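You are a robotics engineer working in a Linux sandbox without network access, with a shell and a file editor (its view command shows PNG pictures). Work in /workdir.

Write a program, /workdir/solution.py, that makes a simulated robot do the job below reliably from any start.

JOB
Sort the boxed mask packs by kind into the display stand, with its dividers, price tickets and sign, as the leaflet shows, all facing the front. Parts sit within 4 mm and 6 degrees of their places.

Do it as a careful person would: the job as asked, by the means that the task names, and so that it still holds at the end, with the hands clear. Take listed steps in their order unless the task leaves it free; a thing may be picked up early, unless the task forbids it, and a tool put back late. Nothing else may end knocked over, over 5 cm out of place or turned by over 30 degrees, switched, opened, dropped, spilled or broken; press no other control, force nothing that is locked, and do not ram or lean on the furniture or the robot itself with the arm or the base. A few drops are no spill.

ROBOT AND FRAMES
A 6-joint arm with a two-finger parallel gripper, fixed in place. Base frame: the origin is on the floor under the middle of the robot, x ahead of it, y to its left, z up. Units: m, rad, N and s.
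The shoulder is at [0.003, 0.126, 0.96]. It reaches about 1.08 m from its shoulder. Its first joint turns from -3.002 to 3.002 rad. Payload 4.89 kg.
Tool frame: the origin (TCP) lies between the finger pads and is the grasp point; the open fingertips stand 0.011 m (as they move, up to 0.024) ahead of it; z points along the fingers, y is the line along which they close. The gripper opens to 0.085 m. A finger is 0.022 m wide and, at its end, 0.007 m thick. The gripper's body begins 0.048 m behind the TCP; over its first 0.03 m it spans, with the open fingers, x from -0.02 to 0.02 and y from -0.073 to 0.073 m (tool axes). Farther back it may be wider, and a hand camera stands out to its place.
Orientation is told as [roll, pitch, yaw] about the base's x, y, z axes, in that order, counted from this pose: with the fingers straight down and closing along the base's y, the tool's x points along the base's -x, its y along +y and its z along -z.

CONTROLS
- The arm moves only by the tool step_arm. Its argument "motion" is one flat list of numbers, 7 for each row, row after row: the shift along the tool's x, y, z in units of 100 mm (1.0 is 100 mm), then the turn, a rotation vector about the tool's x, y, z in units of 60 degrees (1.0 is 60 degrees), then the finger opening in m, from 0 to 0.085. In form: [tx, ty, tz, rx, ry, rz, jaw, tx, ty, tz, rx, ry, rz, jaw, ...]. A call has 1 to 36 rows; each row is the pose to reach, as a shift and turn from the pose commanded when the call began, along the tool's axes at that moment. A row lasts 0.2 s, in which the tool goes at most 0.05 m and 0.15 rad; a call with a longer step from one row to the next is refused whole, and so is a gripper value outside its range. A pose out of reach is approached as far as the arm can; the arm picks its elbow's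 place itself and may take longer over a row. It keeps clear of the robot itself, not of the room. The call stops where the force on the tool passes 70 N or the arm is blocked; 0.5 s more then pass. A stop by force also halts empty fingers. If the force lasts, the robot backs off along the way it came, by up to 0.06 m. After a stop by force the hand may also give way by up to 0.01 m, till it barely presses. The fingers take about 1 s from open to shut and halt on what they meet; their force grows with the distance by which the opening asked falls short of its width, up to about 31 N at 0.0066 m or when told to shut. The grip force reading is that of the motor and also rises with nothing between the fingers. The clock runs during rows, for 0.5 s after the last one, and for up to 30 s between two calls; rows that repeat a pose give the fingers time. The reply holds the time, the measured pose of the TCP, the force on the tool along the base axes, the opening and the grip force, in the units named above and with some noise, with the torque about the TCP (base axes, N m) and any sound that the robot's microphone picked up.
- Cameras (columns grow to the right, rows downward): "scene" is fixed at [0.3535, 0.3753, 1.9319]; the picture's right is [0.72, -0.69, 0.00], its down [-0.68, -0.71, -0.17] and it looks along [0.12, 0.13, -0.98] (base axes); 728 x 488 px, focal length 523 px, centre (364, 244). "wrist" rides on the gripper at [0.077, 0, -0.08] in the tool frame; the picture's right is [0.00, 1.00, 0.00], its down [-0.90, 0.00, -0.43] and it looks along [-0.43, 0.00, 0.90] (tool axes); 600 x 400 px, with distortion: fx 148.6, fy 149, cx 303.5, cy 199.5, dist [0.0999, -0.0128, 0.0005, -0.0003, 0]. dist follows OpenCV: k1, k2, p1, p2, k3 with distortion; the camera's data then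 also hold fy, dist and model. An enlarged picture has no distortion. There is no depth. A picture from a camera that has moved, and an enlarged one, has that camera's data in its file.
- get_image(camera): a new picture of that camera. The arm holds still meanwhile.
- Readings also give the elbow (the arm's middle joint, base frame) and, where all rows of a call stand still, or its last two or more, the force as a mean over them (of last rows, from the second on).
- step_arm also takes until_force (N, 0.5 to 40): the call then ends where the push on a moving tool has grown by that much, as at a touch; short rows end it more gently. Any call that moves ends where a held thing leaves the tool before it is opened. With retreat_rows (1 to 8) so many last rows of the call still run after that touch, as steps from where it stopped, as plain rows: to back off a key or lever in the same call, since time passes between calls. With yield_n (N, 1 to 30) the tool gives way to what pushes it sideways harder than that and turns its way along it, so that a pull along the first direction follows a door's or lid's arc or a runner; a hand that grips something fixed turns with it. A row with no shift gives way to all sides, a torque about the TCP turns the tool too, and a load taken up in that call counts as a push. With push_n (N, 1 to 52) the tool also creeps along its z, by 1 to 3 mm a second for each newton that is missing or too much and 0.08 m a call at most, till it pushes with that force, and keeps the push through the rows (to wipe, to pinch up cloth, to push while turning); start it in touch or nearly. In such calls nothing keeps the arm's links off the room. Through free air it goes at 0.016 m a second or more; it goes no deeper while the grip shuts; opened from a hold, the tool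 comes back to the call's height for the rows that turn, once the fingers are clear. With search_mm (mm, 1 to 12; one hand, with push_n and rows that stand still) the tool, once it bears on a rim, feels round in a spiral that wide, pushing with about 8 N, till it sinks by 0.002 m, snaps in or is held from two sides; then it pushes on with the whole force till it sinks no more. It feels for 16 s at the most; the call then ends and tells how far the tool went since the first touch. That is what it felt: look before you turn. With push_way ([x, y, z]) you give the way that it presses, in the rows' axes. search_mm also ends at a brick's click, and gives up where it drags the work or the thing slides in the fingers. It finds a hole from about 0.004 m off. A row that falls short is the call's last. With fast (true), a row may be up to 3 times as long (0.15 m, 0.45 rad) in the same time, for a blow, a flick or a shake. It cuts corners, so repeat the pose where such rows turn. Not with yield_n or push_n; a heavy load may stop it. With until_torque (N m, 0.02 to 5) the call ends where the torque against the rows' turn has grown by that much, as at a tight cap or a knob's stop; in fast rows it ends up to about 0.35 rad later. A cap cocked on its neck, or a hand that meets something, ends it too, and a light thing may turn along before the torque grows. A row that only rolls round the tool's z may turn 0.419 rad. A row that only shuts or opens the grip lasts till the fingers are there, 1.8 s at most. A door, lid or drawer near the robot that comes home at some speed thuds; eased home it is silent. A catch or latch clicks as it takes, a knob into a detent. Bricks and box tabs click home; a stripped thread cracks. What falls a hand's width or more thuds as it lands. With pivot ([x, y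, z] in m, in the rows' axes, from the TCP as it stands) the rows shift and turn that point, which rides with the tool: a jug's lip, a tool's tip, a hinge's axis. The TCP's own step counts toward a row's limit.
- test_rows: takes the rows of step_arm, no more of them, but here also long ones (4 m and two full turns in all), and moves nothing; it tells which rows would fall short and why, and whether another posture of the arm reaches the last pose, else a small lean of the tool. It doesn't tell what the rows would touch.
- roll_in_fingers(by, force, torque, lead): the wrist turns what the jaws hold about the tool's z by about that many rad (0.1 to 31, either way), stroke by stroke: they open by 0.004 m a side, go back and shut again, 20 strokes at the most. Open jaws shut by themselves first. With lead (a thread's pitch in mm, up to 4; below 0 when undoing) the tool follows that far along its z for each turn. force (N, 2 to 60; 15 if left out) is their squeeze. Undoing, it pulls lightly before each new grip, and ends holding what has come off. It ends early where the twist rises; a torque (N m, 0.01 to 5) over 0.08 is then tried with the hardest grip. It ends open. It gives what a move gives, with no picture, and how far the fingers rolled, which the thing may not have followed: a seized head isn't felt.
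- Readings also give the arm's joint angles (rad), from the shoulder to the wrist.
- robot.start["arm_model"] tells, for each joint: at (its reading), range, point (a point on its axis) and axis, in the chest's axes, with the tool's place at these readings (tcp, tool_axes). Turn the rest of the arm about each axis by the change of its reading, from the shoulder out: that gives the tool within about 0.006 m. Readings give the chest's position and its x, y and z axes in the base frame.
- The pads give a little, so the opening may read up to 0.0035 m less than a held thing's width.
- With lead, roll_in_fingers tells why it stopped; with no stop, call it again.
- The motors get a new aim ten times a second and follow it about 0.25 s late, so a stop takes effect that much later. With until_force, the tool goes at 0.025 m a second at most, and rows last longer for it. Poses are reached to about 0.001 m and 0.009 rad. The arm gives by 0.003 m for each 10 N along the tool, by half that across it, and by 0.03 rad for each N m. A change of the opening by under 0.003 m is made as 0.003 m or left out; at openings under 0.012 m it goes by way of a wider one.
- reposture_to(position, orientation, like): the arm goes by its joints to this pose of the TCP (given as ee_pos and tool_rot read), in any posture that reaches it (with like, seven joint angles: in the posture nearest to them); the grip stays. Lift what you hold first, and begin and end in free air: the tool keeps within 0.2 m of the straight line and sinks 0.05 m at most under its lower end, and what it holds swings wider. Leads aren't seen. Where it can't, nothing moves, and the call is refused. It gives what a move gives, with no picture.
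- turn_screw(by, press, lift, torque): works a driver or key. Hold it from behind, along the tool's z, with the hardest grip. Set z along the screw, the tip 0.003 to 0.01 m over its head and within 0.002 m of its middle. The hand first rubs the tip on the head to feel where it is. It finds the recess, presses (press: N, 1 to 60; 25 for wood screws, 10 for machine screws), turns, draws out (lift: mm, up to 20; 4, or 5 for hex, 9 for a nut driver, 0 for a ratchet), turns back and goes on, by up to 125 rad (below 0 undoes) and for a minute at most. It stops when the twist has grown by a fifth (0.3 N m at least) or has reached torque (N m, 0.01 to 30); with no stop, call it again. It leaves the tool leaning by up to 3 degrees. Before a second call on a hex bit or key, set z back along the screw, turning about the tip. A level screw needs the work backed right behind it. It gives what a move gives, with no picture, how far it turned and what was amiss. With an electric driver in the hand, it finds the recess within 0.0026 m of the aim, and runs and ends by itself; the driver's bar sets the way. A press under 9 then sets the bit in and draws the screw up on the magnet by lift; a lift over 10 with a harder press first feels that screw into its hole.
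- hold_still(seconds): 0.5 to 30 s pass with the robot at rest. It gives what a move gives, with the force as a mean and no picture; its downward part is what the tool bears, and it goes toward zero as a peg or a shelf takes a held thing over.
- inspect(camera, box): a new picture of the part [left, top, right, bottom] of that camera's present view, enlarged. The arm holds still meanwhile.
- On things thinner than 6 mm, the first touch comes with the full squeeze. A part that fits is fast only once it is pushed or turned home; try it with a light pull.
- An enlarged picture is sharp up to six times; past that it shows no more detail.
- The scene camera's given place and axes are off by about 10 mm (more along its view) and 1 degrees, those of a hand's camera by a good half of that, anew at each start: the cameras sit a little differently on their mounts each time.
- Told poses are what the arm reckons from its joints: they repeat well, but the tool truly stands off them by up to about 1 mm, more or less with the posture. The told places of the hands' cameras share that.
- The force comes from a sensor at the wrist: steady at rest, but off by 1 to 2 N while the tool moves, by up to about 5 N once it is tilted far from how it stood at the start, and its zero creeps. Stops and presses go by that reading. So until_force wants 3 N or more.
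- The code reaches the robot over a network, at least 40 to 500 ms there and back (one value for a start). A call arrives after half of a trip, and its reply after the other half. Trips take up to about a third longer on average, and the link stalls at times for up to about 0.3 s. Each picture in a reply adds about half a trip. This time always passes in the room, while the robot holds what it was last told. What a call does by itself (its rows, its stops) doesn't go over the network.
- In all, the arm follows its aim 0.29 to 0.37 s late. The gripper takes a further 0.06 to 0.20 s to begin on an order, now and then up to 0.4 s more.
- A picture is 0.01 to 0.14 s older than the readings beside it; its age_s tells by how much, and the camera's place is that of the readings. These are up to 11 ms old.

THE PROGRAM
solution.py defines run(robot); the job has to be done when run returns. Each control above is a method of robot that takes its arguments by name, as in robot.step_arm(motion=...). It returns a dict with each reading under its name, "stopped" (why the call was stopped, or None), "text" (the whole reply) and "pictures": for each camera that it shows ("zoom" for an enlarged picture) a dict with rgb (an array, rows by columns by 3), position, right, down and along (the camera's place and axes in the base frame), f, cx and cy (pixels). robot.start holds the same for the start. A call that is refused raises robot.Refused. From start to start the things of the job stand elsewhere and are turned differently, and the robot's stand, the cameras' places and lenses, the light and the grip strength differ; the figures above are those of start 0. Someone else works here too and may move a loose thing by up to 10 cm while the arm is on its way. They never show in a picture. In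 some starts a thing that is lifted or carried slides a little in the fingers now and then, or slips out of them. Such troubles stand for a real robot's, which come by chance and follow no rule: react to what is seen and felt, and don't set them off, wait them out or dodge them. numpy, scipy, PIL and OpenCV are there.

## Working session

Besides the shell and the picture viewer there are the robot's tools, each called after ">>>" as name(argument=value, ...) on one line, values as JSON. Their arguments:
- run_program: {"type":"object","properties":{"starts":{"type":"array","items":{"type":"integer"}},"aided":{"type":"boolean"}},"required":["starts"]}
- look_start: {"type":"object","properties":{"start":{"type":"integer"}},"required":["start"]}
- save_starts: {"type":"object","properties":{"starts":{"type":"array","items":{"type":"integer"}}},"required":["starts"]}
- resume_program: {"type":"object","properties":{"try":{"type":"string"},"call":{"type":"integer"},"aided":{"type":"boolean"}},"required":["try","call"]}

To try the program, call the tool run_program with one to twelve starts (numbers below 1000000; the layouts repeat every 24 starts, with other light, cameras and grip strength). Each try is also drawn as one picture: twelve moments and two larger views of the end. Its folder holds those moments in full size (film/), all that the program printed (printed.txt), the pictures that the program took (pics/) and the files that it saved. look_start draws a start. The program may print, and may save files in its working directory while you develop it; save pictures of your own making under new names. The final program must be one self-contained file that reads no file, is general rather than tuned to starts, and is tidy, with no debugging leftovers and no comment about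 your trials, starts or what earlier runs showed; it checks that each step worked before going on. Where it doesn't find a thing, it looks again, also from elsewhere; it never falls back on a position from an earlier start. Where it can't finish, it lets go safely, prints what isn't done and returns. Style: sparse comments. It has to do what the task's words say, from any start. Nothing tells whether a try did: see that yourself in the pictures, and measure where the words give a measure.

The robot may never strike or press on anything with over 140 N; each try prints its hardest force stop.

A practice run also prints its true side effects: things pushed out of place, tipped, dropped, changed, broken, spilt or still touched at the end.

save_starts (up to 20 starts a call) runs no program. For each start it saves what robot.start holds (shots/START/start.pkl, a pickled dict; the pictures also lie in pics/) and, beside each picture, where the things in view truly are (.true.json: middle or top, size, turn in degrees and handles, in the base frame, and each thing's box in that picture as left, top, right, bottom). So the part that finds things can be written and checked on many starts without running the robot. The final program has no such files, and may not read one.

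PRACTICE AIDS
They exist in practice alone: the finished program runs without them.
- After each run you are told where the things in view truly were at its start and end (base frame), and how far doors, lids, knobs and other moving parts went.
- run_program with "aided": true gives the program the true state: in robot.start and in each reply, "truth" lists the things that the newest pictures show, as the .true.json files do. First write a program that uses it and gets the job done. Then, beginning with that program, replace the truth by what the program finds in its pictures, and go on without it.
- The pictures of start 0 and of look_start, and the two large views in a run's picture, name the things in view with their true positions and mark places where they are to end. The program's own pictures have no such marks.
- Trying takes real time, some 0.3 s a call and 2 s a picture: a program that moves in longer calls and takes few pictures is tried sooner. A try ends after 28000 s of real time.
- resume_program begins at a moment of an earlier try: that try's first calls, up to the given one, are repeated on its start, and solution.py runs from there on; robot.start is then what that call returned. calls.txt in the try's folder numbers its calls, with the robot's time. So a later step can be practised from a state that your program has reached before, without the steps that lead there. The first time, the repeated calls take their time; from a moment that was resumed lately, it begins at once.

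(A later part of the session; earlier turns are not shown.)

View /workdir/tmp/b.png

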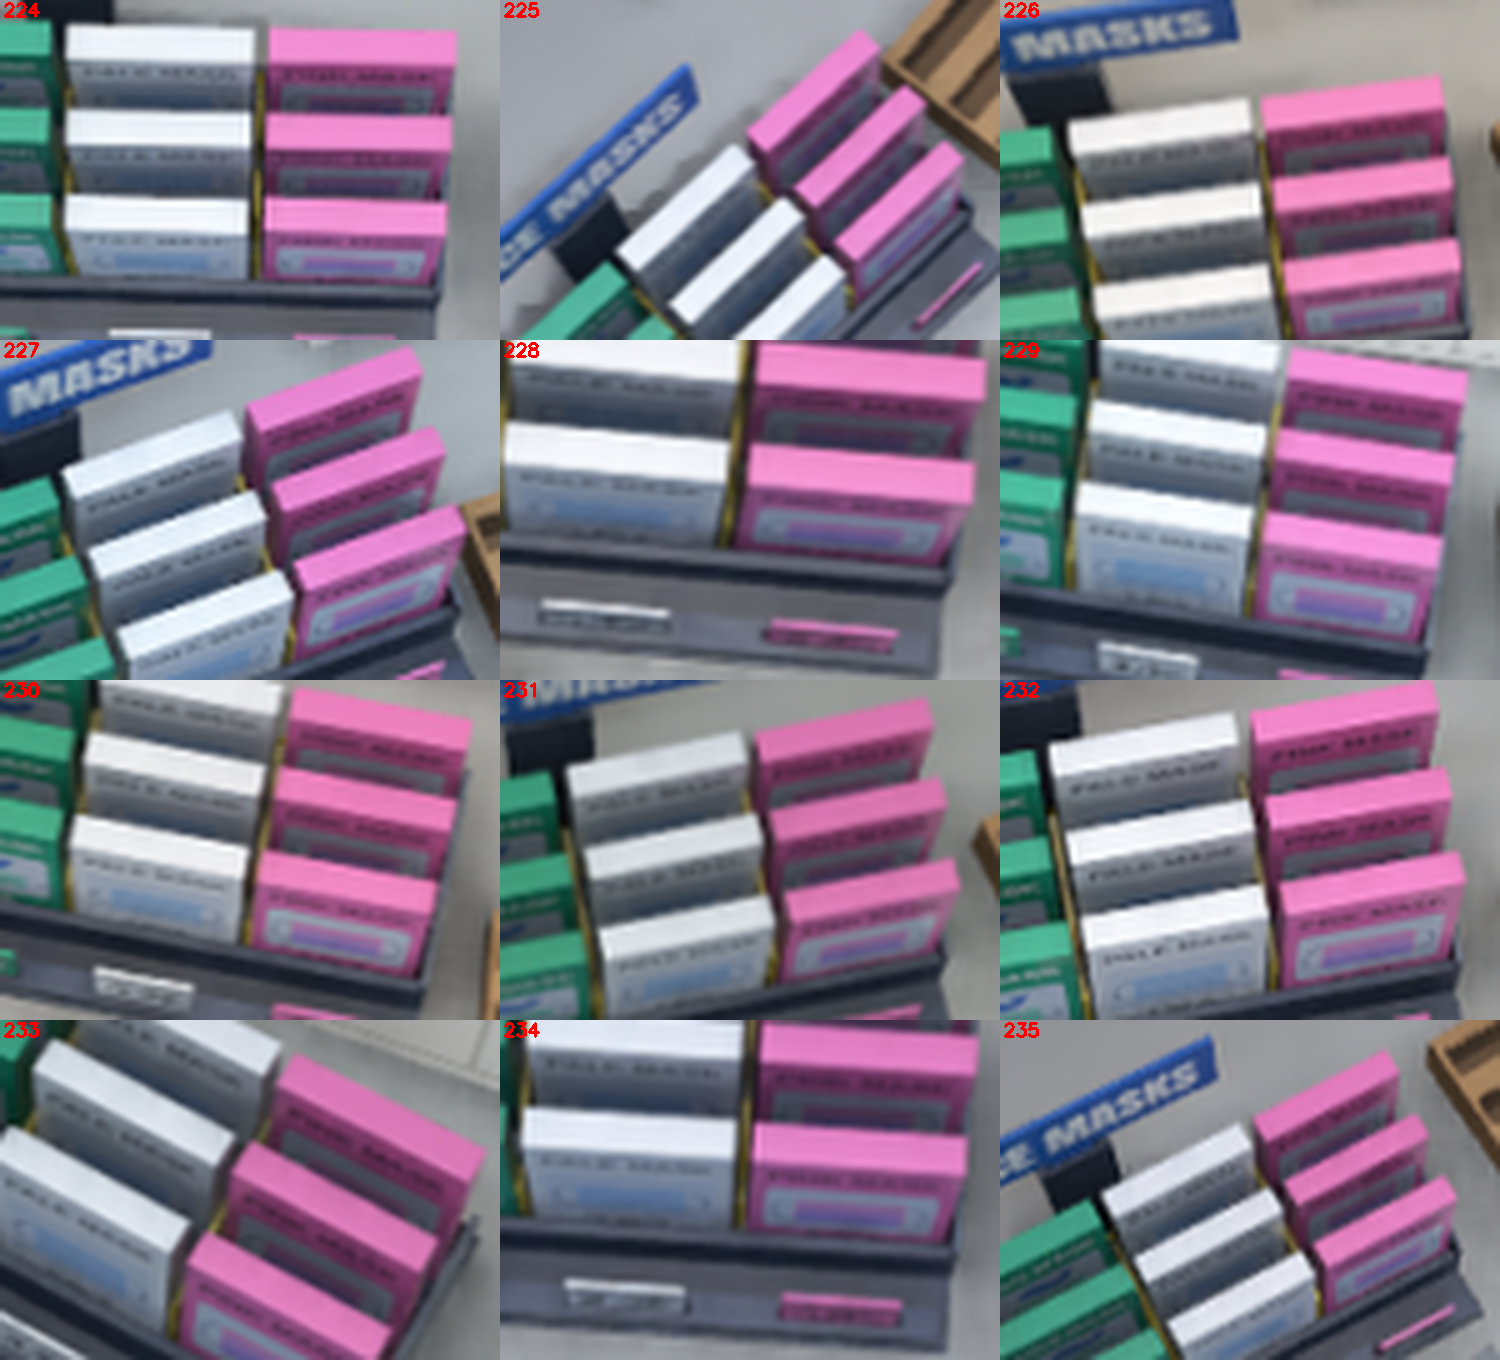

